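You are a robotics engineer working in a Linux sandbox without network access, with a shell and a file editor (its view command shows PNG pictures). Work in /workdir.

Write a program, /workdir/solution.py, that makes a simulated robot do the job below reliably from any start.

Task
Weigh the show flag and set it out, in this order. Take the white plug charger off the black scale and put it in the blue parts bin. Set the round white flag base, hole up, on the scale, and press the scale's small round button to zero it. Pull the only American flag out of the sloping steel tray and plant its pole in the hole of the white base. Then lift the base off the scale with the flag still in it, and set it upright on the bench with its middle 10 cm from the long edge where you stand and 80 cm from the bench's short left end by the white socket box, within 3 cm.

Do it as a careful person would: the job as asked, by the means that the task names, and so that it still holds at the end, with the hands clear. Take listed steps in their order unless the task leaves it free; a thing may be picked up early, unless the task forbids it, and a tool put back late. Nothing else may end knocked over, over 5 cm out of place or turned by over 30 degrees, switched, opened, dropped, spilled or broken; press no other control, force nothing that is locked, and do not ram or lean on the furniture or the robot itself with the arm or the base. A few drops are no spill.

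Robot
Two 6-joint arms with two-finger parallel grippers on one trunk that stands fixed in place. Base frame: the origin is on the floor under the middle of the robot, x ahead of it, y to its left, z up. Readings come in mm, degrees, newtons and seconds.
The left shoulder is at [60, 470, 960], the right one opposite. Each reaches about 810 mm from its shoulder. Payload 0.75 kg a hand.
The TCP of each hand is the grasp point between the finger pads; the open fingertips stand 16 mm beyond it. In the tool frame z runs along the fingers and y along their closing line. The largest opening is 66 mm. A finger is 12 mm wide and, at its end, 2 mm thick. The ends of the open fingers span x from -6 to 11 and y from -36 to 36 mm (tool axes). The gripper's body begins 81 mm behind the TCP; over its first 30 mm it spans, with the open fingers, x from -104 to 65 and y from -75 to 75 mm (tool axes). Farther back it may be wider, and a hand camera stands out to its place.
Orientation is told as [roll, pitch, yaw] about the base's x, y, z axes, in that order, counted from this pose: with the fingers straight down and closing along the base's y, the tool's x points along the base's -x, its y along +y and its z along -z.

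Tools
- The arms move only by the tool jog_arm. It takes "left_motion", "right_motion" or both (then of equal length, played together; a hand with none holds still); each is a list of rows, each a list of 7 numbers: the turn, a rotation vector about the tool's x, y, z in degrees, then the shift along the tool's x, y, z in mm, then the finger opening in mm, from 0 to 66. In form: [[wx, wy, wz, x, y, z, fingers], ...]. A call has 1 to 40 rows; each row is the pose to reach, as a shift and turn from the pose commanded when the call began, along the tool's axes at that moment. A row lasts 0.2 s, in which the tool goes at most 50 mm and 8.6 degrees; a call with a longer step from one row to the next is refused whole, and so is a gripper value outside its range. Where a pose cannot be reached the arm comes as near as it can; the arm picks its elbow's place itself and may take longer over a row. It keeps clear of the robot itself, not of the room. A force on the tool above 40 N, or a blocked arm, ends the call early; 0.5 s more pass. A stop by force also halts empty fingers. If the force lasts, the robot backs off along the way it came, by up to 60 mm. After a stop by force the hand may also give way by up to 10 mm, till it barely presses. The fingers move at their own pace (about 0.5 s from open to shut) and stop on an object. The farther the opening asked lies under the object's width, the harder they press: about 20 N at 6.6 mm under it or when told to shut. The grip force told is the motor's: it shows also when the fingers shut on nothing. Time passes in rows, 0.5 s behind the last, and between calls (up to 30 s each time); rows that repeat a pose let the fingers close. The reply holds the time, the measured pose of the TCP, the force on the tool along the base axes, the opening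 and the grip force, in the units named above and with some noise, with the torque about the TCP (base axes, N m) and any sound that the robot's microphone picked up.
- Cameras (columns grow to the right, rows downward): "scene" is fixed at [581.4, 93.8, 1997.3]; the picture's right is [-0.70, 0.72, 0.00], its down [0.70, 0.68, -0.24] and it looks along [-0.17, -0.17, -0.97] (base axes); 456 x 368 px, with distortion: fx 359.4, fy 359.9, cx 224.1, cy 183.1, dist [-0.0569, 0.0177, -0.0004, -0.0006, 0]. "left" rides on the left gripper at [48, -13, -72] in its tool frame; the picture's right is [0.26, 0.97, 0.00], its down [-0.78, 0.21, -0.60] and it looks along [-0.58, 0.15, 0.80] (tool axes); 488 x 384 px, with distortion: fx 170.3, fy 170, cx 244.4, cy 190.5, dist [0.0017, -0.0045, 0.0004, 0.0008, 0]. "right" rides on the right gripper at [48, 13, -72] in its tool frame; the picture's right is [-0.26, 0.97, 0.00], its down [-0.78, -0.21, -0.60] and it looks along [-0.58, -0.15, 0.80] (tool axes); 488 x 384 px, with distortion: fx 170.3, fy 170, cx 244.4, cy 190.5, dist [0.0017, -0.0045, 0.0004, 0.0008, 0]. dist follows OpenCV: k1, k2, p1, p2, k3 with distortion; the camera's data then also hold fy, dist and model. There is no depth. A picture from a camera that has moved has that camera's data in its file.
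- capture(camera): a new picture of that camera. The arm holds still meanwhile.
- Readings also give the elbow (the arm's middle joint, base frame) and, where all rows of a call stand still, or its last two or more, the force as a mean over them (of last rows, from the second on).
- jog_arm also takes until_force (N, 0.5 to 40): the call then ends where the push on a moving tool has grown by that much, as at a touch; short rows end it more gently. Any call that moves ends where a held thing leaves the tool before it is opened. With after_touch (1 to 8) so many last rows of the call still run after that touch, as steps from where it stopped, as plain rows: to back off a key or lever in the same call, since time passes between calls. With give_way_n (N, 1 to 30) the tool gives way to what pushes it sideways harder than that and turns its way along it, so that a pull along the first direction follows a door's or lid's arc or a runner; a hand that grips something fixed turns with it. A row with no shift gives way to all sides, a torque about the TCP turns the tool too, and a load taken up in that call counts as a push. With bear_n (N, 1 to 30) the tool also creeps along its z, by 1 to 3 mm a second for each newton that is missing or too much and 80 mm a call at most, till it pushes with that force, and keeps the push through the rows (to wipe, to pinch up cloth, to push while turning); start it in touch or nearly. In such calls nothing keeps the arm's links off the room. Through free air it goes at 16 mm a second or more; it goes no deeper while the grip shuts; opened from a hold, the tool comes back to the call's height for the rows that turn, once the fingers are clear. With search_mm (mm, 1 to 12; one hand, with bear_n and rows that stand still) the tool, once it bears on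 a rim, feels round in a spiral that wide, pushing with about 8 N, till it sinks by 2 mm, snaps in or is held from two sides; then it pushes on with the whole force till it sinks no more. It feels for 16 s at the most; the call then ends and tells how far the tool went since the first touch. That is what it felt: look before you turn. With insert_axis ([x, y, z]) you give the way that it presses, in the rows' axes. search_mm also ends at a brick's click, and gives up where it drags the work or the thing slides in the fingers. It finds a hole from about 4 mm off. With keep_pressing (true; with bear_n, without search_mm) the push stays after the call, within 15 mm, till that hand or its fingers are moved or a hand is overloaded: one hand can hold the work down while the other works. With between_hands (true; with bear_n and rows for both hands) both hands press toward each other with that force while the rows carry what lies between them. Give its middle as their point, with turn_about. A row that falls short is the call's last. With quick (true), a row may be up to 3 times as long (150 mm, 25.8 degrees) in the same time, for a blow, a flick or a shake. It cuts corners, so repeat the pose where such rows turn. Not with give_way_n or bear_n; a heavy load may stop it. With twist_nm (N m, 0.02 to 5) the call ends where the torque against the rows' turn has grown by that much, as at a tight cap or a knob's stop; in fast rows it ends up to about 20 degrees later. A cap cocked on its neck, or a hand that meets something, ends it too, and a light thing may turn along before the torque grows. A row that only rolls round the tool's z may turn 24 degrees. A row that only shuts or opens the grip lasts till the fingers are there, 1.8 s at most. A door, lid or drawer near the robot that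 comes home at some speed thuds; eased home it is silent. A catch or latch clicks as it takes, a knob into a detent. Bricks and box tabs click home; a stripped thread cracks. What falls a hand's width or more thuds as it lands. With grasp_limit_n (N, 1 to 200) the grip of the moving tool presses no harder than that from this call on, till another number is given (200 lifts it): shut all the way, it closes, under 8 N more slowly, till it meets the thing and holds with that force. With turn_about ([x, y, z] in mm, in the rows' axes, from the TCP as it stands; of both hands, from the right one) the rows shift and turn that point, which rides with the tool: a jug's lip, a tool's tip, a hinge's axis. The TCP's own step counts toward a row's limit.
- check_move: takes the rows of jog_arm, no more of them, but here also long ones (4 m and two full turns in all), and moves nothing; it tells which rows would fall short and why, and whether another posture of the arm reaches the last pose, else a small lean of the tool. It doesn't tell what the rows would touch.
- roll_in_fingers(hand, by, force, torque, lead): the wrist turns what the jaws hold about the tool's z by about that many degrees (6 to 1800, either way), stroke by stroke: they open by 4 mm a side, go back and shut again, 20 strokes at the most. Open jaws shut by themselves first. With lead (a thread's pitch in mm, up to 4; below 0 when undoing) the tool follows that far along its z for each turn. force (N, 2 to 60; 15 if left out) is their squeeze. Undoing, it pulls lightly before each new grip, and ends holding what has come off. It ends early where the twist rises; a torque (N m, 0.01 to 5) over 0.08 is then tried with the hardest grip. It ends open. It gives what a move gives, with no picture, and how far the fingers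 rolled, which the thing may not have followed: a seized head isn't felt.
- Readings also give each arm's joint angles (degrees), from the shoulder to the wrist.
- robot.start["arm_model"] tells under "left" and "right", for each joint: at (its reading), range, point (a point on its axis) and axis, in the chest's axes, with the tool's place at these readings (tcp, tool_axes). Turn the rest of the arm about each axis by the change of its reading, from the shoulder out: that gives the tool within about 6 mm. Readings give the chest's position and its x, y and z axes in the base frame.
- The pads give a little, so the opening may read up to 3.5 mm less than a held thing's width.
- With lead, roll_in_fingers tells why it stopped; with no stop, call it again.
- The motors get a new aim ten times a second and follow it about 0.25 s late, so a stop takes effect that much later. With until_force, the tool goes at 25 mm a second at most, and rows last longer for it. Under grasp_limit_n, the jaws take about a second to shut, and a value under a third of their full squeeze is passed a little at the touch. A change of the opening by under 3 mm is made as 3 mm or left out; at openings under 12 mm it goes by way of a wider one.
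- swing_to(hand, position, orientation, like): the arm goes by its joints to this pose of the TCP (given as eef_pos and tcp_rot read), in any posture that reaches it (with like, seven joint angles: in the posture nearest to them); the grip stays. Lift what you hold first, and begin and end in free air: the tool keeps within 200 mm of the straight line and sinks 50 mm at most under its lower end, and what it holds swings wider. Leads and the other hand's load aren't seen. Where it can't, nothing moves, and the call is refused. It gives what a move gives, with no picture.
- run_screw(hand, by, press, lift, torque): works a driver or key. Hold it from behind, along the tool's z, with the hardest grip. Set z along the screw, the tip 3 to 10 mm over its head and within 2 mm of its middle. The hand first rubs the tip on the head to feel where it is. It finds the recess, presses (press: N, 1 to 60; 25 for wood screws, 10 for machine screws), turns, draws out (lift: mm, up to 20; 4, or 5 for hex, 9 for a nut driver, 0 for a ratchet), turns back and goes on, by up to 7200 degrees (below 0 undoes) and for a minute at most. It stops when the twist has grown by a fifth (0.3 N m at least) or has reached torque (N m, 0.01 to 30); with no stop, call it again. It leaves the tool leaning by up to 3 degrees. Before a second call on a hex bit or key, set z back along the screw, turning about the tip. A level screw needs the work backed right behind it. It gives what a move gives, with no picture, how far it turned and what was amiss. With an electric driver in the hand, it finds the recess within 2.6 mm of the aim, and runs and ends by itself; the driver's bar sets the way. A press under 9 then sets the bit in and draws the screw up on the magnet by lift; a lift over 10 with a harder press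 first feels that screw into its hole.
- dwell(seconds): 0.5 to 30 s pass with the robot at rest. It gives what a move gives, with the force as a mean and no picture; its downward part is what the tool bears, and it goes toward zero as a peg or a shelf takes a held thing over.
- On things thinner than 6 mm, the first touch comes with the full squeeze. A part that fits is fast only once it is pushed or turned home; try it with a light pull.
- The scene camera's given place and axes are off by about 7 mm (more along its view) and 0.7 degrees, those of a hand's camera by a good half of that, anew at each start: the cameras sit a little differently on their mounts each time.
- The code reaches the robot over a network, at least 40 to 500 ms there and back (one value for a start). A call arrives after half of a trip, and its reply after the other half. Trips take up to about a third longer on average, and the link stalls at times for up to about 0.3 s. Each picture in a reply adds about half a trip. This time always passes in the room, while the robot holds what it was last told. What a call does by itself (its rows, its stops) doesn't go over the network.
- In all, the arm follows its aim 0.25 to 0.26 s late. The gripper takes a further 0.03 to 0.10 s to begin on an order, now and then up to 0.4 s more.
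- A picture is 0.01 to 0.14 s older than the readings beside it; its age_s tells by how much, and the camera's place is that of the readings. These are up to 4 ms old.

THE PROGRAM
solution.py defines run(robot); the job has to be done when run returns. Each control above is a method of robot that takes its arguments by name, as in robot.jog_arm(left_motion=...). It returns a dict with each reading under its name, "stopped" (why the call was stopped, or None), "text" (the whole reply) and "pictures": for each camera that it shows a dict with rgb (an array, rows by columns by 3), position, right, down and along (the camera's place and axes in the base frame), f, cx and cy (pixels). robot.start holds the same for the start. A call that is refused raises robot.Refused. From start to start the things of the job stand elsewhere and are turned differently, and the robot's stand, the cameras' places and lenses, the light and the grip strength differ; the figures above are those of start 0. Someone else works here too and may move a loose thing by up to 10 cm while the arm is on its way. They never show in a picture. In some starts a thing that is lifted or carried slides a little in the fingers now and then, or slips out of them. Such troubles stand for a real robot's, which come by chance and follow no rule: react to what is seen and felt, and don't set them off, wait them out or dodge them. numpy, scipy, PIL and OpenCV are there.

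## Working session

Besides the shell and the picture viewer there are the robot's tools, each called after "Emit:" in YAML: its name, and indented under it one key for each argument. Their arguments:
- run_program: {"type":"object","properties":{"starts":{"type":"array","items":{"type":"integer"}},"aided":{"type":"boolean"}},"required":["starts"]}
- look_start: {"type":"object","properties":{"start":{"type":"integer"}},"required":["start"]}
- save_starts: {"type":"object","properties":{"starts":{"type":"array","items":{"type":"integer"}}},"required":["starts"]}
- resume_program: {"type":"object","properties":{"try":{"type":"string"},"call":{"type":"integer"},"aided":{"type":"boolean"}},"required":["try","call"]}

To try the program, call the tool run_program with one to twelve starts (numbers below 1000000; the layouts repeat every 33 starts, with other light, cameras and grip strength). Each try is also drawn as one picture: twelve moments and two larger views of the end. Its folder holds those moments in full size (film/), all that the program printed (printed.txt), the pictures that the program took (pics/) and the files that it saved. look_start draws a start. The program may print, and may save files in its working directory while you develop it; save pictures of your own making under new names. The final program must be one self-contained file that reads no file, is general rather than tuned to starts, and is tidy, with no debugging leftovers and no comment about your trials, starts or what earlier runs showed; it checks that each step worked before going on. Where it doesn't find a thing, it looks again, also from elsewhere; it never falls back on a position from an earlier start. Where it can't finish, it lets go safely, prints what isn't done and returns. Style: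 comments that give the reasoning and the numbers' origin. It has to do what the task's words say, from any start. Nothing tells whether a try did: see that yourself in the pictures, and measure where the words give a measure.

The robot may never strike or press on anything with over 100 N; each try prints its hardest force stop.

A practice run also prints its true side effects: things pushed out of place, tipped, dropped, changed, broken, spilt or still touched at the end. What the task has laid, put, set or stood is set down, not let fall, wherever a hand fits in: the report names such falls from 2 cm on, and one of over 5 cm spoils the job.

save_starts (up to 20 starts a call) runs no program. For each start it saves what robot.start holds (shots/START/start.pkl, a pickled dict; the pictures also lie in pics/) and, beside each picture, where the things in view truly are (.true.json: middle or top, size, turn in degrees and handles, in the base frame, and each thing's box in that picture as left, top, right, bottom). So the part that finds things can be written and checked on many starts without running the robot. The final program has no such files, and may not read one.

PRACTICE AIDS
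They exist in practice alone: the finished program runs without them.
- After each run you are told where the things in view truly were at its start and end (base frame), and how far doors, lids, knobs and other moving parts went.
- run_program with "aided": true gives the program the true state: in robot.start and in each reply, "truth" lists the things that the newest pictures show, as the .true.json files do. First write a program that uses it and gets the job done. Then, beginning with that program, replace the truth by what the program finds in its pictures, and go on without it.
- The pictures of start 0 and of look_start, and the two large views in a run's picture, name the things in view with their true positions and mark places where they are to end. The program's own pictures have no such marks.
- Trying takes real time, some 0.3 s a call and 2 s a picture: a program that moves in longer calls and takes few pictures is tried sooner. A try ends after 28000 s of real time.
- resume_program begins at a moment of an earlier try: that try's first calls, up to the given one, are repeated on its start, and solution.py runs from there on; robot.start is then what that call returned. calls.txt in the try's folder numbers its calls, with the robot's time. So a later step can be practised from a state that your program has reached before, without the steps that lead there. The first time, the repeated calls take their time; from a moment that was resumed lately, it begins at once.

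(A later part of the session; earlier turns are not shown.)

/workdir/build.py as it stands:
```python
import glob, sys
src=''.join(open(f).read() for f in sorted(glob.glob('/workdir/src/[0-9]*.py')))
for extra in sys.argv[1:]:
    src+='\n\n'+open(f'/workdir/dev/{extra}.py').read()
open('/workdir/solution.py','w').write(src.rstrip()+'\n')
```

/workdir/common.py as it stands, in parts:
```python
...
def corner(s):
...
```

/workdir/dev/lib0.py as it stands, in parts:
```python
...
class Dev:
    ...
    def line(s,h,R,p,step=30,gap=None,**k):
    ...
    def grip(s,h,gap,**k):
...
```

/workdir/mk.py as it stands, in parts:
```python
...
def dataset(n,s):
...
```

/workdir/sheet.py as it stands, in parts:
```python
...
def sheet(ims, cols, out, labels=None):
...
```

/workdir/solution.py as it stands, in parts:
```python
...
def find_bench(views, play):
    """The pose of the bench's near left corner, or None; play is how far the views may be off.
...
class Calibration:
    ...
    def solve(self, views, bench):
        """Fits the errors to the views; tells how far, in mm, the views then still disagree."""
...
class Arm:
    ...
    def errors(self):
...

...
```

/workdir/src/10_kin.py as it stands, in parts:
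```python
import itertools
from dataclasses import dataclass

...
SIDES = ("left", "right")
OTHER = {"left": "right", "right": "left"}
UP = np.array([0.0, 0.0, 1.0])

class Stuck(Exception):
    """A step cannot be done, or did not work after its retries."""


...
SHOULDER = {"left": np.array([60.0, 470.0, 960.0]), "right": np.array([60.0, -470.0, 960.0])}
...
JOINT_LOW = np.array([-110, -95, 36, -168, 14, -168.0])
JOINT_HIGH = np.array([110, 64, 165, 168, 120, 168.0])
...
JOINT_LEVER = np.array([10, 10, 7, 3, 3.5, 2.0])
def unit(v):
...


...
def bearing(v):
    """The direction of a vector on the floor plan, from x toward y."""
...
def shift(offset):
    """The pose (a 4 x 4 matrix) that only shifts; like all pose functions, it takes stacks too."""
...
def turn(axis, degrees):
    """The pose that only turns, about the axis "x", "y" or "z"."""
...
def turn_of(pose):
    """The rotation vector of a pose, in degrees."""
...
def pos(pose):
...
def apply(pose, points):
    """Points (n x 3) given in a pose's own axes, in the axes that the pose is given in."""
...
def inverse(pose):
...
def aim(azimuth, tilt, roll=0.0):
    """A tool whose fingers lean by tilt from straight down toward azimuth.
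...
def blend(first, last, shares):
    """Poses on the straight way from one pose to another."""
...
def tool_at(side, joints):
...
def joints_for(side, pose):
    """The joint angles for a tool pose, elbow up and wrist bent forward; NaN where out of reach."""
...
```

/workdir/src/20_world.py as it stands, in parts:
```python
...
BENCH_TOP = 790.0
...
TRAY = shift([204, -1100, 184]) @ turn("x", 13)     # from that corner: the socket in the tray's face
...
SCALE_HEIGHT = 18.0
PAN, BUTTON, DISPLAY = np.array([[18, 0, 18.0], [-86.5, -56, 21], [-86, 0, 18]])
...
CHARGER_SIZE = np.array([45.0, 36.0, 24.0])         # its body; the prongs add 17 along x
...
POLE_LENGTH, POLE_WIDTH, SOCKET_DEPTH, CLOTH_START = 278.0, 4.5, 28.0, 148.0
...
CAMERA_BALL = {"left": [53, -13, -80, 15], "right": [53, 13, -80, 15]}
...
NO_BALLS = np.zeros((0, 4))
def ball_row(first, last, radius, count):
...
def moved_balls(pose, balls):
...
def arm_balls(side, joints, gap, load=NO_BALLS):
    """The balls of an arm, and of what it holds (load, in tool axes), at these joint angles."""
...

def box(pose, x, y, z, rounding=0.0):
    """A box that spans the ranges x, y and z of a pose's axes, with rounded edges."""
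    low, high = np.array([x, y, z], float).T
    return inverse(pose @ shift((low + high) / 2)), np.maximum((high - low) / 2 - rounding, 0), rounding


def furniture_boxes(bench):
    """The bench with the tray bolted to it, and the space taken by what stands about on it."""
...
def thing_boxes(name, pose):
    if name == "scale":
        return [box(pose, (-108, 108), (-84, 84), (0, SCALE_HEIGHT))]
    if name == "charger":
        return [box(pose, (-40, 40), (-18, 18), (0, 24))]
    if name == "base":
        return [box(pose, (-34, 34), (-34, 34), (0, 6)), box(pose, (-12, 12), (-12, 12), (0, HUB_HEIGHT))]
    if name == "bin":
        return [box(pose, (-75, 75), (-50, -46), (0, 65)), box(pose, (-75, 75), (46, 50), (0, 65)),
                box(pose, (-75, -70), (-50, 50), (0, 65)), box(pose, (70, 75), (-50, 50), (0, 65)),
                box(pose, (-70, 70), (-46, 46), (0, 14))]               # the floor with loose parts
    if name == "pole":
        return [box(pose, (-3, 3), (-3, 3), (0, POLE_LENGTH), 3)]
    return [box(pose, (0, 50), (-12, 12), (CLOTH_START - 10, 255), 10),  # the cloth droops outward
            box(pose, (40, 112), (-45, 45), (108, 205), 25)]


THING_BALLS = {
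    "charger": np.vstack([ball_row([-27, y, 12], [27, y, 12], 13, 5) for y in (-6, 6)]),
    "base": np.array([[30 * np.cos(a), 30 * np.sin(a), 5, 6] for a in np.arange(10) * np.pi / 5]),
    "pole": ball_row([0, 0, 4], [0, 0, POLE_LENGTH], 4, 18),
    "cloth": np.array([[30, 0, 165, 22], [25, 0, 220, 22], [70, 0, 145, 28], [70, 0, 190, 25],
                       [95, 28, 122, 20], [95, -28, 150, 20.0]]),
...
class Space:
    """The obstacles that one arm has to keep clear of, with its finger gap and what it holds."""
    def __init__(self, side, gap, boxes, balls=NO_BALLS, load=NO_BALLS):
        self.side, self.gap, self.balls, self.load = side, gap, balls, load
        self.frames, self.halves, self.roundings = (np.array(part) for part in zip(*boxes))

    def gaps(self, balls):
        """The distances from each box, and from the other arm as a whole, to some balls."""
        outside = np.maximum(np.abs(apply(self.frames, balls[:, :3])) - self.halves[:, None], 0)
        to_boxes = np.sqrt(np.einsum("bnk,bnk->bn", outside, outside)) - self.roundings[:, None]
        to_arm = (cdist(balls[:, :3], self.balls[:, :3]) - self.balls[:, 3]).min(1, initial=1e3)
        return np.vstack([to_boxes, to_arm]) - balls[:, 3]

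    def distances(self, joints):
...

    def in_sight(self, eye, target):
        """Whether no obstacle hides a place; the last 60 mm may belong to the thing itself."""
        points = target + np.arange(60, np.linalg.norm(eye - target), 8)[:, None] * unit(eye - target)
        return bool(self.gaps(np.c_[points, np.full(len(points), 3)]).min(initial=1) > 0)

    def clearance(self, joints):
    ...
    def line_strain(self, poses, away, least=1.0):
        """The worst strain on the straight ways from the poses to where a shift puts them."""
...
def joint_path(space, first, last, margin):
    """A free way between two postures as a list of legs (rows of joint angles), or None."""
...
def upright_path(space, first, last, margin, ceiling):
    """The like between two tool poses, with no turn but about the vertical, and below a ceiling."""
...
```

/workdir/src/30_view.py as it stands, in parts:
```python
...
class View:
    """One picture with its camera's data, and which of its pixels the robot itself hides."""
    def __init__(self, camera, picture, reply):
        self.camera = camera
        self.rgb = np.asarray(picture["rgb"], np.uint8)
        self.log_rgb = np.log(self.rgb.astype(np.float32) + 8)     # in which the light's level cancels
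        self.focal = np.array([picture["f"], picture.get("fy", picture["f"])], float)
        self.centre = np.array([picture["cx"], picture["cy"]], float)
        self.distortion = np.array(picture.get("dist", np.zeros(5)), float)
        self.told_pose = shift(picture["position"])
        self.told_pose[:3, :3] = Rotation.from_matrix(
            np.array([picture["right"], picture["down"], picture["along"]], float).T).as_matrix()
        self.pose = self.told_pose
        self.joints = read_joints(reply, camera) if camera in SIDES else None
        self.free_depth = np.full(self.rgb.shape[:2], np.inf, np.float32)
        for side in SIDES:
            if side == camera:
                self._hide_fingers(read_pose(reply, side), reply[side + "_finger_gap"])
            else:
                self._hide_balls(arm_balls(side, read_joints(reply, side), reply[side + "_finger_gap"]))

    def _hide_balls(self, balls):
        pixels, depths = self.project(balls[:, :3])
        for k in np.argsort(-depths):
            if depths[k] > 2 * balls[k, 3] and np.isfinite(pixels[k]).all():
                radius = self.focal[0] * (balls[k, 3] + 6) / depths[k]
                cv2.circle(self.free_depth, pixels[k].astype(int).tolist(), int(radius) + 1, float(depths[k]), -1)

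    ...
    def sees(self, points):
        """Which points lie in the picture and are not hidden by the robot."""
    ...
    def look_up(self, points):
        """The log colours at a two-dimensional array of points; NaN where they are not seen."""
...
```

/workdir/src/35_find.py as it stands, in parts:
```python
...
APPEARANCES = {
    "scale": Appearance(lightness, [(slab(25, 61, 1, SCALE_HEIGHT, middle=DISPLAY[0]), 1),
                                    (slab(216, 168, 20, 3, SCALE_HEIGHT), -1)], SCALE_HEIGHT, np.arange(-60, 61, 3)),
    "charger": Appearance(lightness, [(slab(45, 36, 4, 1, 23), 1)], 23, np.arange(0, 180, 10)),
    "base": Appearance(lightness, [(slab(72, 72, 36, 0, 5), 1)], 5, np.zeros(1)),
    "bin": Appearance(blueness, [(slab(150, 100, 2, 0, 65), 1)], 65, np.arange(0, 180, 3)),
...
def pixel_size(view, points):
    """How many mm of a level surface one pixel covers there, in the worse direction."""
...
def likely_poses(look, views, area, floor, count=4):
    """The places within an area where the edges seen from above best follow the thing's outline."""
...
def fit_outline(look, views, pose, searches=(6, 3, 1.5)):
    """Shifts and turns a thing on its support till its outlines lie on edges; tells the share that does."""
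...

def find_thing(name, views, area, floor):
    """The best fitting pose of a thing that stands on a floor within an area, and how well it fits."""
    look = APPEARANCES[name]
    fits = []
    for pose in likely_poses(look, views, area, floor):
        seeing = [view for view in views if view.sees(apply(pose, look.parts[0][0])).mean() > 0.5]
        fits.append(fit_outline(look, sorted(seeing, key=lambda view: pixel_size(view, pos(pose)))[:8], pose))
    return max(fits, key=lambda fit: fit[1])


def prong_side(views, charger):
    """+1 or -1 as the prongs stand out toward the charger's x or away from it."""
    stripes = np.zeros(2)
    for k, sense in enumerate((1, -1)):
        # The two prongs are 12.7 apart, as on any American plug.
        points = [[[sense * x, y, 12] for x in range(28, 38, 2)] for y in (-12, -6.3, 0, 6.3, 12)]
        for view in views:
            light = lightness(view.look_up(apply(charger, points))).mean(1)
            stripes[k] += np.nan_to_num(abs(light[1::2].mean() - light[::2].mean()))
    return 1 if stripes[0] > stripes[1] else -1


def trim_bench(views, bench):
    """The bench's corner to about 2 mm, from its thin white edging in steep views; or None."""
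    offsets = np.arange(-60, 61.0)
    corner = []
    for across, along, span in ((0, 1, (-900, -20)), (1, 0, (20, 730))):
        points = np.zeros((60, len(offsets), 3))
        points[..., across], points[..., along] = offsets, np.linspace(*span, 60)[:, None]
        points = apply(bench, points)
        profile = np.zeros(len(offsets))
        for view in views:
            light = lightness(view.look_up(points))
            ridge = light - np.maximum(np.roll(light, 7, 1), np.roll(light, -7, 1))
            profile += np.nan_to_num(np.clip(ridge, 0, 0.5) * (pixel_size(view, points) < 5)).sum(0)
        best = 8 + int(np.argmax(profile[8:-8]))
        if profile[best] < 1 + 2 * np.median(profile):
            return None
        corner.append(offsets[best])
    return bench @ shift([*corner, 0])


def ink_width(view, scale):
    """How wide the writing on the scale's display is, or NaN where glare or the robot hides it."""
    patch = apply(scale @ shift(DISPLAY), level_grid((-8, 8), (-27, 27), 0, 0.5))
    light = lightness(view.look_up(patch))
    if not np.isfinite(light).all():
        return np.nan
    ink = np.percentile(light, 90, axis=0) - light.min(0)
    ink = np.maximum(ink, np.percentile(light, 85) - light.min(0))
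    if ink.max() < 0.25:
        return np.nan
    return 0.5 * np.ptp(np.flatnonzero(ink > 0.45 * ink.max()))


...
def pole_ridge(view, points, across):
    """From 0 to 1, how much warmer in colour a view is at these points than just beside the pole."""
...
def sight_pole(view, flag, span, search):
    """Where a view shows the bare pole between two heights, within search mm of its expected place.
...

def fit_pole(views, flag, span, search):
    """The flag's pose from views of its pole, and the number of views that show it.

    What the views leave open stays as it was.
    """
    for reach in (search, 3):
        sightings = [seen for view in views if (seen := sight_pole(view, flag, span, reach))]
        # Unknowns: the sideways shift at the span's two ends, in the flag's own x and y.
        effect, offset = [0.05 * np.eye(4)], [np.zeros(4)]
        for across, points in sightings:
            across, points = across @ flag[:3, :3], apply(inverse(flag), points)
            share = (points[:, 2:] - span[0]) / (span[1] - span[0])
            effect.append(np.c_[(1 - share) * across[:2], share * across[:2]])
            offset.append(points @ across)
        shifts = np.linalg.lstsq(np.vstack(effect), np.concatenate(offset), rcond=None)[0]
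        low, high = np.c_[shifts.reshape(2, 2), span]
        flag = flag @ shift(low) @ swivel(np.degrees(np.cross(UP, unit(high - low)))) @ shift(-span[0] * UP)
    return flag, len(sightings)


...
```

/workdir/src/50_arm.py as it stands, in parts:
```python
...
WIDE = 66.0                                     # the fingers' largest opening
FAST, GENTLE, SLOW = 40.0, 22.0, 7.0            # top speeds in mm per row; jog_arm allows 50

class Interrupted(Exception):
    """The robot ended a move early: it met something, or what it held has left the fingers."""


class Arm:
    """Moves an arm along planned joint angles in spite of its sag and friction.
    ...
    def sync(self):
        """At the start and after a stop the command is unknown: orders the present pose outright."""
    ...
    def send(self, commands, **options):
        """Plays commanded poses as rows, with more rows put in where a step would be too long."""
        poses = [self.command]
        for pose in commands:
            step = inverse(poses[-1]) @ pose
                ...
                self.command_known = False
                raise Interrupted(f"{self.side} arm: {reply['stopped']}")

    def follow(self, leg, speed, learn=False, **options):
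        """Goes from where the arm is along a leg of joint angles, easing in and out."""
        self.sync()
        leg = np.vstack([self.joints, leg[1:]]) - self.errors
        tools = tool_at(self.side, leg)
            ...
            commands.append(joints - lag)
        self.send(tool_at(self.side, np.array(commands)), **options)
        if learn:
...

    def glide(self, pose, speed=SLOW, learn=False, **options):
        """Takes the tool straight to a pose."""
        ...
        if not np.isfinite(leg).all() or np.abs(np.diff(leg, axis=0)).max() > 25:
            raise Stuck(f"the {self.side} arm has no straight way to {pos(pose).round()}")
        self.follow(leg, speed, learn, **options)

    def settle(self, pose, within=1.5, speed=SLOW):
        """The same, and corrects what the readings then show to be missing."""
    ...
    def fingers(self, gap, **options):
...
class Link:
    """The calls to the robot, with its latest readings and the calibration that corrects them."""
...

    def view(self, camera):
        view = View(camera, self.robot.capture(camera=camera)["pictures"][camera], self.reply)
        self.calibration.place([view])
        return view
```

```bash
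cd /workdir && export OMP_NUM_THREADS=1 && cat > tp2.py <<'EOF'
from mk import *
ims=[]
for s in [0,2,9,11,20,23]:
    V,c,o=dataset(10,s); k=[i for i,v in enumerate(V) if v.camera=='scene'][1]
    for v in V[k+1:]:
        f=o['flag']; sp=apply(f,np.arange(10,160,.5)[::-1,None]*UP); ac=unit(np.cross(f[:3,2],sp[0]-pos(v.pose)))
        P=sp[:,None]+np.arange(-20,20,.5)[:,None]*ac; im=np.nan_to_num(np.exp(v.look_up(P))-8).clip(0,255).astype(np.uint8)
        r=np.nan_to_num(pole_ridge(v,P,ac)); r=np.dstack([(r*255).astype(np.uint8)]*3)
        g=sight_pole(v,f,(40,140),20)
        if g:
            q=[(int(((p-sp[0])@ac+20)*2),int((160-(p-pos(f))@f[:3,2])*2)) for p in g[1]]; cv2.line(r,*q,(255,0,0),1)
        ims.append(np.hstack([im,r])); print(s,bearing(pos(f)-pos(v.pose)).round(),np.linalg.norm(pos(f)-pos(v.pose)).round(),end='; ')
sheet(ims,11,'v/a.png')
EOF
python tp2.py
```

```text
0 -38.0 247.0; 2 -32.0 282.0; 2 -51.0 236.0; 9 -63.0 285.0; 9 -92.0 247.0; 11 -52.0 295.0; 11 -100.0 231.0; 11 -31.0 319.0; 20 -35.0 259.0; 23 -46.0 288.0; 23 -92.0 244.0; 
```

View /workdir/v/a.png

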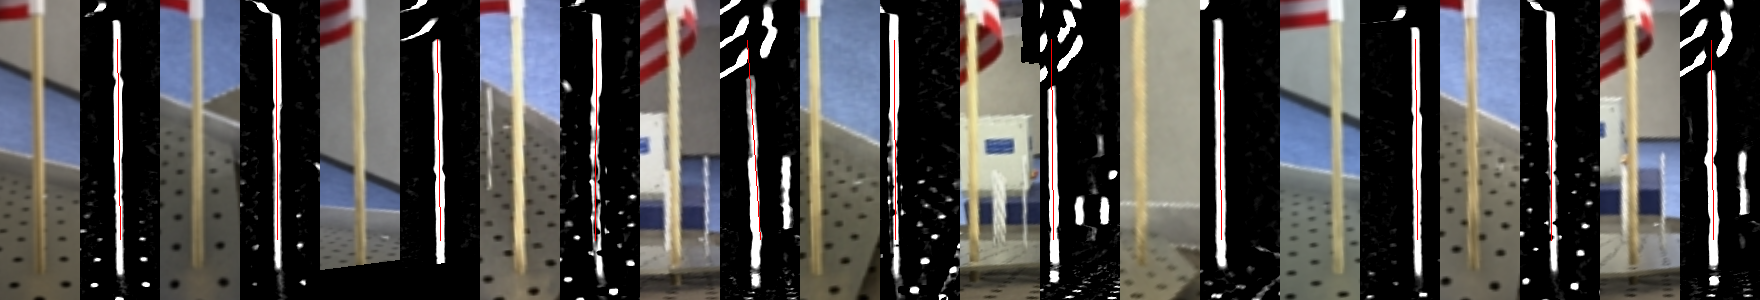

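```bash
cd /workdir && export OMP_NUM_THREADS=1 && python - <<'EOF'
p='src/35_find.py'; s=open(p).read()
def rep(a,b):
    global s
    assert a in s, a
    s=s.replace(a,b)
rep('''            stripes[k] += np.nan_to_num(abs(light[1::2].mean() - light[::2].mean()))
''','''            brighter = np.minimum(light[1::2] - light[:-1:2], light[1::2] - light[2::2]).min()
            stripes[k] += max(np.nan_to_num(brighter), 0) / pixel_size(view, pos(charger))
''')
rep('''    return bench @ shift([*corner, 0])
''','''    return bench @ shift([corner[0] + 4, corner[1] - 4, 0])     # the top begins inside the edging
''')
rep('''    ink = np.percentile(light, 90, axis=0) - light.min(0)
    ink = np.maximum(ink, np.percentile(light, 85) - light.min(0))
    if ink.max() < 0.25:
        return np.nan
    return 0.5 * np.ptp(np.flatnonzero(ink > 0.45 * ink.max()))
''','''    ink = np.percentile(light, 85) - light.min(0)
    columns = 0.5 * np.flatnonzero(ink > 0.45 * ink.max()) - 27
    centred = abs(columns[0] + columns[-1]) < 7                 # as it is when none of it is washed out
    return np.ptp(columns) if centred and ink.max() > 0.25 else np.nan
''')
rep('''def fit_pole(views, flag, span, search):
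    """The flag's pose from views of its pole, and the number of views that show it.

    What the views leave open stays as it was.
    """''','''def fit_pole(views, flag, span, search, lean):
    """The flag's pose from views of its pole, and the number of views that show it.

    It is expected within search mm and about lean degrees; what the views leave open stays as it was.
    """''')
rep('''        effect, offset = [0.05 * np.eye(4)], [np.zeros(4)]
''','''        # A sighting is good to 0.4 mm, which sets the weight of what was expected.
        expected = np.array([[1, 1] / np.float64(search), [1, -1] / np.radians(lean * np.diff(span))])
        effect, offset = [0.4 * np.kron(expected, np.eye(2))], [np.zeros(4)]
''')
rep('''def find_thing(name, views, area, floor):
    """The best fitting pose of a thing that stands on a floor within an area, and how well it fits."""
    look = APPEARANCES[name]
    fits = []
    for pose in likely_poses(look, views, area, floor):
        seeing = [view for view in views if view.sees(apply(pose, look.parts[0][0])).mean() > 0.5]
        fits.append(fit_outline(look, sorted(seeing, key=lambda view: pixel_size(view, pos(pose)))[:8], pose))
    return max(fits, key=lambda fit: fit[1])
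''','''def views_of(look, views, pose):
    """The sharpest few of the views that show most of a thing."""
    seeing = [view for view in views if view.sees(apply(pose, look.parts[0][0])).mean() > 0.5
              and pixel_size(view, pos(pose)) < 5]
    return sorted(seeing, key=lambda view: pixel_size(view, pos(pose)))[:8]


def candidates(look, views, area, floor):
    """Poses that a thing may have on a floor within an area, each with how well it fits."""
    return [fit_outline(look, views_of(look, views, pose), pose) for pose in likely_poses(look, views, area, floor)]
''')
open(p,'w').write(s)

p='src/50_arm.py'; s=open(p).read()
rep('''class Interrupted(Exception):
    """The robot ended a move early: it met something, or what it held has left the fingers."""


''','')
rep('raise Interrupted(','raise Setback(')
rep('''    def follow(self, leg, speed, learn=False, **options):
        """Goes from where the arm is along a leg of joint angles, easing in and out."""
        self.sync()
''','''    def follow(self, leg, speed, learn=False):
        """Goes from where the arm is along a leg of joint angles.

        With the elbow nearly straight, friction alone can read as 40 N and stop the arm. It then
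        goes on more slowly.
        """
        for slowing in (1, 2, 4):
            try:
                return self._play(leg, speed / slowing, learn)
            except Setback as stop:
                if slowing == 4 or "force" not in str(stop) or self.joints[2] > 60:
                    raise
                leg = leg[np.argmin(np.linalg.norm((leg[:-1] - self.joints) * JOINT_LEVER, axis=1)):]

    def _play(self, leg, speed, learn):
        """Sends a leg as rows that ease in and out, and that lead each joint by its lag."""
        self.sync()
''')
rep("self.send(tool_at(self.side, np.array(commands)), **options)","self.send(tool_at(self.side, np.array(commands)))")
rep("def glide(self, pose, speed=SLOW, learn=False, **options):","def glide(self, pose, speed=SLOW, learn=False):")
rep("self.follow(leg, speed, learn, **options)","self.follow(leg, speed, learn)")
rep('raise Stuck(f"the {self.side} arm has no straight way','raise Setback(f"the {self.side} arm has no straight way')
rep('''    def view(self, camera):
        view = View(camera, self.robot.capture(camera=camera)["pictures"][camera], self.reply)
        self.calibration.place([view])
        return view
''','''    def view(self, camera):
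        view = View(camera, self.robot.capture(camera=camera)["pictures"][camera], self.reply)
        self.calibration.place([view])
        return view
''')
open(p,'w').write(s)

p='src/10_kin.py'; s=open(p).read()
rep('''class Stuck(Exception):
    """A step cannot be done, or did not work after its retries."""
''','''class Setback(Exception):
    """Something did not go as planned: a move was stopped, a thing slipped, or it is not where it was."""
''')
open(p,'w').write(s)

p='src/30_view.py'; s=open(p).read()
s=s.replace('_hide_balls','hide_balls')
rep('''                radius = self.focal[0] * (balls[k, 3] + 6) / depths[k]
''','''                radius = self.focal[0] * (balls[k, 3] + margin) / depths[k]
''')
rep('def hide_balls(self, balls):','def hide_balls(self, balls, margin=6):')
open(p,'w').write(s)

p='src/20_world.py'; s=open(p).read()
rep('return [box(pose, (-40, 40), (-18, 18), (0, 24))]','return [box(pose, (-23, 23), (-18, 18), (0, 24)), box(pose, (23, 40), (-8, 8), (8, 16))]')
rep('''"charger": np.vstack([ball_row([-27, y, 12], [27, y, 12], 13, 5) for y in (-6, 6)]),''','''"charger": np.vstack([ball_row([-12, y, 12], [12, y, 12], 13, 3) for y in (-6, 6)] + [[32, 0, 12, 9]]),''')
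rep('''    def in_sight(self, eye, target):
        """Whether no obstacle hides a place; the last 60 mm may belong to the thing itself."""
        points = target + np.arange(60, np.linalg.norm(eye - target), 8)[:, None] * unit(eye - target)
        return bool(self.gaps(np.c_[points, np.full(len(points), 3)]).min(initial=1) > 0)
''','''    def in_sight(self, eye, target, size):
        """Whether no obstacle hides a place, leaving aside what lies within its size of it."""
        points = target + np.arange(size, np.linalg.norm(eye - target), 6)[:, None] * unit(eye - target)
        return not len(points) or self.gaps(np.c_[points, np.full(len(points), 4)]).min() > 0
''')
open(p,'w').write(s)
EOF
cat > src/70_cell.py <<'EOF'
# ---------------------------------------------------------------------------------------------
# The robot in its room: safe moves and looks
# ---------------------------------------------------------------------------------------------

GOOD_FIT = 0.45     # a thing's own outline fits for more than this share, chance clutter for about 0.3


def combos(*axes):
    """All combinations of the values on these axes, as one flat array per axis."""
    return [values.ravel() for values in np.meshgrid(*axes, indexing="ij")]


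def cheapest(costs):
    """The index of the least cost in an array of any shape."""
    return np.unravel_index(np.argmin(costs), np.shape(costs))


def backed(pose, distance):
    """A tool pose drawn back along its fingers."""
    return pose @ shift([0, 0, -distance])


def raised(pose, height):
    return shift(height * UP) @ pose


def pointing(target, azimuth, tilt, distance, roll=0.0):
    """Tool poses that point at a target, which the hand's camera then sees just clear of the fingers."""
    distance = np.asarray(distance, float)
    return shift(target) @ aim(azimuth, tilt, roll) @ shift(np.stack([0 * distance - 8, 0 * distance, -distance], -1))


class Cell:
    """Both arms, and what is known of the things around them."""

    def __init__(self, robot):
        self.link = Link(robot)
        self.arms = {side: Arm(side, self.link) for side in SIDES}
        self.bench = None
        self.things = {}                                # name: pose, of what stands free
        self.held = {side: {} for side in SIDES}        # name: pose in the tool's axes

    def space(self, side, without=(), gap=None, planning=False):
        """The obstacles for an arm; when planning ahead, without its load and the other arm."""
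        boxes = furniture_boxes(self.bench)
        for name, pose in self.things.items():
            if name not in without:
                boxes += thing_boxes(name, pose)
        if "scale" not in self.things:
            # Until the things are found, the tray's place is rough too, and the flag stands in it.
            boxes += [box(self.bench, (-40, 400), (-1000, -150), (0, 70)),
                      box(self.bench @ TRAY, (-125, 25), (-110, 25), (0, 260))]
        gap = self.arms[side].width if gap is None else gap
        if planning:
            return Space(side, gap, boxes)
        other = self.arms[OTHER[side]]
        return Space(side, gap, boxes, arm_balls(other.side, other.joints, other.width, self.load(other.side)),
                     self.load(side))

    def load(self, side, names=THING_BALLS):
        return np.vstack([NO_BALLS] + [moved_balls(pose, THING_BALLS[name])
                                       for name, pose in self.held[side].items() if name in names])

    def holder(self, name):
        return next((side for side in SIDES if name in self.held[side]), None)

    def attach(self, side, names, grip):
        """Notes that a hand now holds these things, the first of them with this grip."""
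        frame = inverse(self.things[names[0]] @ grip)
        for name in names:
            self.held[side][name] = frame @ self.things.pop(name)

    def detach(self, side):
        for name, pose in self.held[side].items():
            self.things[name] = self.arms[side].pose @ pose
        self.held[side] = {}

    # Moves

    def travel(self, side, pose, margin=22.0, speed=FAST):
        """Takes a hand to a pose by any free way."""
        arm = self.arms[side]
        start, goal = np.clip(arm.joints, JOINT_LOW, JOINT_HIGH), joints_for(side, pose)
        for room in (margin, 0.7 * margin, 0.4 * margin):
            legs = joint_path(self.space(side), start, goal, room)
            if legs:
                for leg in legs:
                    arm.follow(leg, speed if room == margin else GENTLE)
                return
        raise Setback(f"the {side} arm finds no free way to {pos(pose).round()}")

    def carry(self, side, pose):
        """The same with what it holds kept upright, and as low as the things in the way allow."""
        arm = self.arms[side]
        start = tool_at(side, np.clip(arm.joints, JOINT_LOW + 0.3, JOINT_HIGH - 0.3))
        for headroom, margin in ((10, 14), (70, 14), (70, 7), (200, 7)):
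            legs = upright_path(self.space(side), start, pose, margin, max(start[2, 3], pose[2, 3]) + headroom)
            if legs:
                for leg in legs:
                    arm.follow(leg, GENTLE)
                return
        raise Setback(f"the {side} arm finds no way to carry its load to {pos(pose).round()}")

    def park(self, side):
        """Folds an arm up above its shoulder, turned a little outward, away from the other's work."""
        joints = np.array([10 if side == "left" else -10, -38, 95, 0, 100, 0])
        if np.abs(self.arms[side].joints - joints).max() > 6:
            self.travel(side, tool_at(side, joints), margin=35)

    # Looks

    def view(self, camera):
        view = self.link.view(camera)
        for side in SIDES:
            view.hide_balls(moved_balls(self.arms[side].pose, self.load(side, ("charger", "base"))), 3)
        return view

    def viewpoints(self, side, target, distance, tilts, size, unlike=()):
        """Poses with a free sight of a place, the best first, and their costs.

        They lie at about that distance and, if there is room, in other directions than the eyes given.
        """
        azimuth, tilt, far, roll = combos(np.arange(-180, 180, 15), tilts, distance * np.array([1, 1.3, 1.7, 2.2, 3]),
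                                          [0, -60, 60, 180])
        poses = pointing(target, azimuth, tilt, far, roll)
        eyes = apply(poses, [CAMERA_BALL[side][:3]])[:, 0]
        space = self.space(side)
        cost = space.strain(poses, 25) + 2 * np.log(far / distance) + np.abs(roll) / 300
        for eye in unlike:
            cost += 6 * (unit((eyes - target)[:, :2]) @ unit((eye - target)[:2])) ** 2
        return ((poses[k], cost[k]) for k in np.argsort(cost)[:np.isfinite(cost).sum()]
                if space.in_sight(eyes[k], target, size))

    def look_at(self, sides, target, distance=110.0, tilts=(0, 15, 30, 45), size=60.0, unlike=()):
        """A view of a place, by whichever of these hands gets the best one."""
        eyes = [pos(view.pose) for view in unlike]
        best = [(*first, side) for side in sides
                if (first := next(self.viewpoints(side, target, distance, tilts, size, eyes), None))]
        if not best:
            raise Setback(f"no hand can get a look at {np.round(target)}")
        pose, _, side = min(best, key=lambda option: option[1])
        self.travel(side, pose, 25)
        return self.view(side)

    def survey_poses(self, side, count, rng):
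        """Poses that look at the bench's front strip, with the wrist bent in many different ways."""
        tries = 4000
        spots = apply(self.bench, rng.uniform([60, -860, 0], [380, -400, 0], (tries, 3)))
        distance = rng.uniform(130, 380, tries)
        poses = pointing(spots, bearing(spots - SHOULDER[side]) + rng.uniform(-70, 70, tries),
                         rng.uniform(-15, 50, tries), distance, rng.uniform(-150, 150, tries))
        joints = joints_for(side, poses)
        free = self.space(side, planning=True).clearance(joints) > 55
        free &= ((joints > [-80, -35, 48, -110, 25, -150]) & (joints < [80, 70, 145, 110, 115, 150])).all(1)
        if free.sum() < count:
            raise Setback(f"the {side} hand has too few places to look from")
        poses, joints, worth = poses[free], joints[free], distance[free] ** -0.7
        spread = joints / [25, 30, 50, 45, 30, 70]
        chosen = [int(np.argmax(worth))]
        while len(chosen) < count:
            chosen.append(int(np.argmax(cdist(spread, spread[chosen]).min(1) * worth)))
        tour, here = [], self.arms[side].joints
        while chosen:
            chosen.sort(key=lambda k: -np.linalg.norm((joints[k] - here) * JOINT_LEVER))
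            tour.append(chosen.pop())
            here = joints[tour[-1]]
        return poses[tour]

    # Keeping track of the things

    def on_scale(self, point):
        return "scale" in self.things and (np.abs(apply(inverse(self.things["scale"]), [point])[0, :2]) < [108, 84]).all()

    def search(self, name, views, middle, reach):
        """Where the views show a thing, on the bench or on the scale, near a place; and how well."""
        area = middle[:2, None] + np.outer(np.broadcast_to(reach, 2), [-1, 1])
        floors = (0.0, SCALE_HEIGHT) if name in THING_BALLS else (0.0,)
        fits = [(pose, share) for floor in floors
                for pose, share in candidates(APPEARANCES[name], views, area, BENCH_TOP + floor)
                if len(floors) == 1 or self.on_scale(pos(pose)) == (floor > 0)]
        pose, share = max(fits, key=lambda fit: fit[1], default=(None, 0.0))
        if name == "charger" and share > 0 and prong_side(views, pose) < 0:
            pose = pose @ turn("z", 180)
        return pose, share

    def check_things(self, views, wanted):
        """Tells whether the views show the wanted thing, and refits it. Notes what else has been moved."""
        found = False
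        for name in [name for name in APPEARANCES if name in self.things]:
            look, known = APPEARANCES[name], self.things[name]
            seeing = views_of(look, views, known)
            pose, share = fit_outline(look, seeing, known)
            if share < GOOD_FIT and (seeing or name == wanted):
                before, (pose, share) = share, self.search(name, views, pos(known), 130)
                if name != wanted and share < max(GOOD_FIT, before + 0.3):
                    continue
            if share >= GOOD_FIT and (name == wanted or np.linalg.norm(pos(pose) - pos(known)) > 8):
                self.things[name] = pose
                found |= name == wanted
        return found

    def look_for(self, name):
        """Finds a thing near where it was last known, with new looks from changing directions."""
        views = []
        for distance in (110, 110, 200, 300):
            views.append(self.look_at([side for side in SIDES if not self.held[side]], pos(self.things[name]),
                                      distance, size=90, unlike=views))
            if self.check_things(views[-1:] + [self.view("scene")], name) or self.check_things(views, name):
                return
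        raise Setback(f"the {name} is not to be seen")


EOF
cat > src/80_move.py <<'EOF'
# ---------------------------------------------------------------------------------------------
# Picking things up and setting them down
# ---------------------------------------------------------------------------------------------

HOVER = 55.0                # how far before a grip the hand stops for a last look
HEADINGS = turn("z", np.arange(0, 360, 5))


@dataclass
class Handling:
    """The ways to pick a thing up."""

    names: tuple            # the thing, and what comes along with it
    grips: np.ndarray       # tool poses in its own axes
    guises: np.ndarray      # poses, in its own axes, that the fingers may take it to have
    penalties: np.ndarray   # what each guise costs
    width: float            # between the fingers
    release: float          # the opening that lets it go
    round: bool             # whether any heading is as good as another


def charger_handling():
    """Across its body, from either end; if need be a little off its middle or askew."""
    azimuth, tilt, roll = combos([0, 180], [0, 12, 24, 35, 45, 55], [0, 180])
    askew, along = combos([0, -10, 10, -20, 20], [0, -6, 6])
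    return Handling(("charger",), backed(raised(aim(azimuth, tilt, roll), 14), 4),
                    shift(np.outer(along, [1, 0, 0])) @ turn("z", askew), (askew / 10) ** 2 + abs(along) / 30,
                    CHARGER_SIZE[1], 46, False)


def base_handling(with_flag):
    """By its hub, as the disc is wider than the hand opens. Past a flag the hand has to lean far."""
    tilts = np.array([58, 63] if with_flag else [15, 30, 42, 52, 60])
    return Handling(("base", "pole", "cloth") if with_flag else ("base",), backed(raised(aim(0 * tilts, tilts), 24), 8),
                    HEADINGS, np.zeros(len(HEADINGS)), 22, 56, True)


@dataclass
class Destination:
    """Where a thing may be set down."""

    poses: np.ndarray
    costs: np.ndarray
    lift: float             # from how high it is lowered
    final: bool = True


class Mover(Cell):
    """Plans and carries out transfers, by way of a free spot on the bench where no one arm can do it."""

    def site_strain(self, side, way, poses, lift, taking):
        """The strain, for each pose of a thing and each grip, of taking it up or setting it down."""
        space = self.space(side, way.names, WIDE if taking else way.release, planning=True)
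        tools = poses[..., None, :, :] @ way.grips
        strain = space.line_strain(tools, lift * UP)
        if taking or way.round:
            free = np.isfinite(strain)
            strain[free] = np.maximum(strain[free], space.line_strain(tools[free], -HOVER * tools[free][:, :3, 2]))
        return strain

    def setting_costs(self, side, way, destination):
        return self.site_strain(side, way, destination.poses, destination.lift, False) + destination.costs[:, None]

    def stopovers(self, way, destination):
        """Free spots on the bench, each at the cost of going on from there with the better arm."""
        x, y = combos(np.arange(55, 340, 35), np.arange(-930, -350, 35))
        spots = apply(self.bench, np.c_[x, y, 0 * x])
        room = self.space("left", way.names, planning=True).gaps(np.c_[spots + 30 * UP, 0 * x])[1:].min(0)
        spots = spots[room > 55]
        spots = spots[np.argsort(np.linalg.norm(spots[:, :2] - [450, 0], axis=1))[:24]]     # both arms reach there
        poses = shift(spots)[:, None] @ HEADINGS[::1 if way.round else 3]
        onward = np.min([(self.site_strain(side, way, poses, 30, True)
                          + self.setting_costs(side, way, destination).min(0)).min(-1) for side in SIDES], 0)
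        if way.round:
            onward[:] = onward.min(1, keepdims=True, initial=np.inf)
        useful = np.isfinite(onward)
        return Destination(poses[useful], onward[useful] + 1, 30, final=False)

    def plan_transfer(self, way, destination):
        """The arm, the number of the grip and the destination for a thing's next move."""
        guises = self.things[way.names[0]] @ way.guises
        taking = np.array([(self.site_strain(side, way, guises, 30, True) + way.penalties[:, None]).min(0)
                           for side in SIDES])
        best = (np.inf,)
        for direct in (True, False):
            place = destination if direct else self.stopovers(way, destination)
            costs = taking + [self.setting_costs(side, way, place).min(0, initial=np.inf) for side in SIDES]
            if costs.min() < best[0]:
                best = costs.min(), SIDES[cheapest(costs)[0]], cheapest(costs)[1], place
            if best[0] < 6:     # no way with a stopover costs less
                break
        if len(best) == 1:
            raise Setback(f"no arm can move the {way.names[0]} from where it is")
        return best[1:]

    def take(self, side, way):
        """Grips a thing, in the one way given, and lifts it a little."""
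        arm, name = self.arms[side], way.names[0]
        self.park(OTHER[side])
        arm.fingers(WIDE)
        guise = way.guises[np.argmin(self.site_strain(side, way, self.things[name] @ way.guises, 30, True)[:, 0]
                                     + way.penalties)] @ way.grips[0]
        planned = self.things[name] @ guise
        self.travel(side, backed(planned, HOVER))
        # Someone may have moved it meanwhile. Glare can hide it from here, and then other looks decide.
        if not self.check_things([self.view(side)], name):
            self.look_for(name)
            self.park(OTHER[side])
        tool = self.things[name] @ guise
        if np.linalg.norm(pos(tool) - pos(planned)) > 10 or np.linalg.norm(turn_of(inverse(planned) @ tool)) > 10:
            raise Setback(f"the {name} has been moved")
        if np.linalg.norm(pos(arm.pose) - pos(backed(tool, HOVER))) > 20:
            self.travel(side, backed(tool, HOVER))
        arm.settle(backed(tool, 25), 2)
        arm.settle(tool, 2)
        arm.fingers(0)
        if not -6 < arm.width - way.width < 8:
            raise Setback(f"the fingers shut to {arm.width:.0f} mm, not on the {name}")
        # The fingers pull it into their middle and square it; along them it stays where it was.
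        along = pos(inverse(self.things[name] @ guise) @ arm.pose) * [1, 0, 1]
        self.attach(side, way.names, shift(pos(guise) * [1, 0, 0] - pos(way.grips[0]) * [1, 0, 0]) * 0 + way.grips[0] @ shift(along))
        arm.glide(raised(arm.pose, 30))

    def set_down(self, side, way, destination, support=None):
        """Carries what a hand holds to the best place of a destination, lowers it and lets go."""
        arm, name = self.arms[side], way.names[0]
        way = replace(way, grips=inverse(self.held[side][name])[None])
        costs = self.setting_costs(side, way, destination)[:, 0]
        if not np.isfinite(costs).any():
            raise Setback(f"the {side} arm cannot set the {name} down there")
        tools = destination.poses @ way.grips[0]
        costs += np.linalg.norm(turn_of(inverse(arm.pose) @ tools), axis=1) / 200
        tool = tools[np.argmin(costs)]
        (self.carry if way.round else self.travel)(side, raised(tool, destination.lift))
        if support:
            planned = self.things[support]
            self.check_things([self.view(side), self.view("scene")], support)
            if np.linalg.norm(pos(self.things[support]) - pos(planned)) > 6:
                raise Setback(f"the {support} has been moved")
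        arm.settle(raised(tool, 12), 2)
        if abs(arm.width - way.width) > 8:
            raise Setback(f"the {name} is no longer between the fingers")
        arm.glide(raised(tool, -1.5))       # the soft arm then rests it with a newton or two
        arm.fingers(way.release)
        self.detach(side)
        arm.glide(backed(tool, HOVER) if way.round else raised(tool, destination.lift))


EOF
```

```text
(no output)
```

```bash
cd /workdir && export OMP_NUM_THREADS=1 && cat > ed.py <<'EOF'
class F:
    def __init__(s,p): s.p='/workdir/src/'+p; s.s=open(s.p).read()
    def __enter__(s): return s
    def __exit__(s,t,*a):
        if t is None: open(s.p,'w').write(s.s)
    def __call__(s,a,b):
        assert s.s.count(a)==1,(s.s.count(a),a)
        s.s=s.s.replace(a,b)
    def between(s,a,b,new):
        i=s.s.index(a); j=s.s.index(b,i) if b else len(s.s); s.s=s.s[:i]+new+s.s[j:]
EOF
python - <<'EOF'
from ed import F
with F('10_kin.py') as r:
    r('from dataclasses import dataclass','from dataclasses import dataclass, replace')
with F('20_world.py') as r:
    r('''def box(pose, x, y, z, rounding=0.0):
    """A box that spans the ranges x, y and z of a pose's axes, with rounded edges."""
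    low, high = np.array([x, y, z], float).T
    return inverse(pose @ shift((low + high) / 2)), np.maximum((high - low) / 2 - rounding, 0), rounding
''','''def box(pose, x, y, z, rounding=0.0, soft=False):
    """A box that spans the ranges x, y and z of a pose's axes, with rounded edges.

    A soft one never counts as nearer than 10 mm: it is avoided, but brushed if there is no other way.
    """
    low, high = np.array([x, y, z], float).T
    halves = np.maximum((high - low) / 2 - rounding, 0)
    return inverse(pose @ shift((low + high) / 2)), halves, rounding, 10 if soft else -np.inf
''')
    r('''    return [box(pose, (0, 50), (-12, 12), (CLOTH_START - 10, 255), 10),  # the cloth droops outward
            box(pose, (40, 112), (-45, 45), (108, 205), 25)]''','''    return [box(pose, (0, 50), (-12, 12), (CLOTH_START - 10, 255), 10, soft=True),      # the cloth,
            box(pose, (40, 112), (-45, 45), (108, 205), 25, soft=True)]                 # which droops outward''')
    r('self.frames, self.halves, self.roundings = (','self.frames, self.halves, self.roundings, self.floors = (')
    r('''        return np.vstack([to_boxes, to_arm]) - balls[:, 3]
''','''        return np.vstack([np.maximum(to_boxes - balls[:, 3], self.floors[:, None]), to_arm - balls[:, 3]])
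''')
with F('70_cell.py') as r:
    r.between('    def attach(','    def detach(','''    def attach(self, side, names):
        for name in names:
            self.held[side][name] = inverse(self.arms[side].pose) @ self.things.pop(name)

''')
with F('80_move.py') as r:
    r('''        space = self.space(side, way.names, WIDE if taking else way.release, planning=True)''','''        space = self.space(side, way.names[:2] if taking else way.names, WIDE if taking else way.release, True)''')
    r('''        """The arm, the number of the grip and the destination for a thing's next move."""''','''        """The arm, the grip (as a handling with only that one) and the destination for a thing's next move."""''')
    r('''                best = costs.min(), SIDES[cheapest(costs)[0]], cheapest(costs)[1], place
''','''                side, grip = cheapest(costs)
                best = costs.min(), SIDES[side], replace(way, grips=way.grips[[grip]]), place
''')
    r.between('        # The fingers pull it into','        arm.glide(raised(arm.pose, 30))','''        self.attach(side, way.names)
''')
    r.s=r.s.rstrip()+'''

    def bring(self, way, destination, support=None):
        """Moves a thing to a destination, from where it stands or from the hand that holds it."""
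        name = way.names[0]
        while True:
            side, place = self.holder(name), destination
            if side is None:
                side, chosen, place = self.plan_transfer(way, destination)
                self.take(side, chosen)
            else:
                chosen = replace(way, grips=inverse(self.held[side][name])[None])
                if not np.isfinite(self.setting_costs(side, chosen, place)).any():
                    place = self.stopovers(way, destination)
            self.set_down(side, way, place, support if place.final else None)
            if place.final:
                return side
            self.park(side)

    def recover(self):
        """After a setback: notes what has left the fingers, and draws empty hands clear."""
        for side, arm in self.arms.items():
            held = self.held[side]
            if held and arm.width < 0.4 * (POLE_WIDTH if len(held) == 2 else 22):
                self.detach(side)
                for name in held:
                    place = pos(self.things[name])
                    floor = BENCH_TOP + SCALE_HEIGHT * self.on_scale(place)
                    self.things[name] = shift([*place[:2], floor]) @ turn("z", bearing(self.things[name][:3, 0]))
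            if not self.held[side] and self.bench is not None:
                arm.fingers(max(arm.gap, min(arm.width + 20, WIDE)))
                ways = [backed(arm.pose, HOVER), raised(arm.pose, HOVER), raised(backed(arm.pose, 35), 35)]
                room = [self.space(side).clearance(joints_for(side, blend(arm.pose, way, [0, .3, .6, 1]))) for way in ways]
                best = int(np.argmax([along[1:].sum() for along in room]))
                if room[best][0] < min(15, room[best][-1]):
                    arm.glide(ways[best])


'''
EOF
cat > src/90_job.py <<'EOF'
# ---------------------------------------------------------------------------------------------
# The job
# ---------------------------------------------------------------------------------------------

class Job(Mover):
    """The steps of the task. Each can be begun again after a setback, and ends with a check."""

    def __init__(self, robot):
        super().__init__(robot)
        self.views = []
        self.rng = np.random.default_rng(0)

    def survey(self):
        """Finds the bench and the things on it, and calibrates the arms on the way."""
        if self.bench is None:
            self.bench = find_bench([self.view("scene")], 25)
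        if self.bench is None:
            self.bench = find_bench([self.view(camera) for camera in ("scene", *SIDES)], 40)
        if self.bench is None:
            raise Setback("the bench is not to be seen")
        self.things = {}
        for side in ("right", "left"):
            self.park(OTHER[side])
            for pose in self.survey_poses(side, 10, self.rng):
                self.travel(side, pose, 50)
                self.views.append(self.view(side))
        # The goal is measured from the bench's left end, which shows well only from high above.
        corner = [self.look_at(["left"], pos(self.bench @ shift([x, 0, 0])), 330, (0, 10, 20, 30), 400) for x in (60, 330)]
        self.park("left")
        self.views.append(self.view("scene"))
        if self.link.calibration.solve(self.views, self.bench) > 1.5:
            raise Setback("the pictures do not agree with each other")
        self.link.calibration.place(corner)
        bench = trim_bench(self.views + corner, self.bench)
        if bench is None:
            raise Setback("the bench's edges are not to be seen")
        self.bench = bench
        middle = pos(self.bench @ shift([220, -640, 0]))
        for name in APPEARANCES:
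            pose, share = self.search(name, self.views[-21:], middle, [220, 360])
            if share < GOOD_FIT:
                self.things = {}
                raise Setback(f"the {name} is not to be seen")
            self.things[name] = pose
        self.place_flag(self.bench @ TRAY @ shift(-SOCKET_DEPTH * UP) @ turn("z", -151))

    def place_flag(self, flag):
        self.things["pole"] = self.things["cloth"] = flag

    def bin_places(self):
        x, yaw, tip = combos([-25, -10, 10, 25], np.arange(0, 360, 15), [-20, 0, 20])
        poses = self.things["bin"] @ shift(np.c_[x, 0 * x, 17 + 0.4 * abs(tip)]) @ turn("z", yaw) @ turn("y", tip)
        return Destination(poses @ shift([-8.5, 0, 0]), abs(tip) / 20, 68)

    def charger_to_bin(self):
        side = self.bring(charger_handling(), self.bin_places(), "bin")
        self.look_at([side], pos(self.things["bin"]), 130, (0, 15))
        del self.things["charger"]

    def pan_places(self):
        x, y = combos([-22, 0], [-22, 0, 22])
        spots = self.things["scale"] @ shift(PAN + np.c_[x, y, 0 * x])
        tilts = np.array([58, 66, 74])
        tools = (spots[:, None] @ HEADINGS)[:, :, None] @ raised(aim(0 * tilts, tilts), 72)
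        planting = [self.space(side, ("base", "pole", "cloth"), 30, True).line_strain(tools, 45 * UP).min((1, 2)) + extra
                    for side, extra in (("right", 0), ("left", 4))]
        costs = np.minimum(np.min(planting, 0), 20) + np.hypot(x, y) / 60
        return Destination((spots[:, None] @ HEADINGS).reshape(-1, 4, 4), np.repeat(costs, len(HEADINGS)), 30)

    def base_to_scale(self):
        side = self.bring(base_handling(False), self.pan_places(), "scale")
        if not self.check_things([self.view(side)], "base"):
            self.look_for("base")


def persist(job, step, tries=5):
    """Does a step, beginning it again after each setback."""
    for left in range(tries - 1, -1, -1):
        try:
            return step()
        except Setback as setback:
            if not left:
                raise
            print(f"Trying again: {setback}.")
            job.recover()
EOF
cat > dev/state.py <<'EOF'
def _state(job):
    return dict(err=job.link.calibration.errors.copy(), bench=job.bench, things=dict(job.things), held={s: dict(h) for s, h in job.held.items()},
                arms={s: (a.gap, a.command, a.command_known, a.lag_trim.copy()) for s, a in job.arms.items()},
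                extra={k: v for k, v in vars(job).items() if isinstance(v, (int, float, bool, str, set, tuple))})
def _restore(job, run, key):
    import pickle
    st = pickle.load(open(f'/workdir/runs/{run}/states.pkl', 'rb'))[key]
    job.link.calibration.errors = st['err']; job.bench = st['bench']; job.things = st['things']; job.held = st['held']; vars(job).update(st['extra'])
    for s, a in job.arms.items(): a.gap, a.command, a.command_known, a.lag_trim = st['arms'][s]
_STATES = {}
def _mark(job, name):
    import pickle
    n = len(job.link.robot.log) - 1
    _STATES[name] = _STATES[n] = _state(job); pickle.dump(_STATES, open('states.pkl', 'wb'))
    print('== [%d] %s' % (n, name), {k: pos(v).round().astype(int).tolist() for k, v in job.things.items() if k != 'cloth'})
EOF
cat > dev/t4.py <<'EOF'
def run(robot):
    job = Job(robot)
    for step in (job.survey, job.charger_to_bin, job.base_to_scale):
        persist(job, step); _mark(job, step.__name__)
EOF
python build.py state t4 log; python -c "import ast;ast.parse(open('solution.py').read())"
```

```text
(no output)
```

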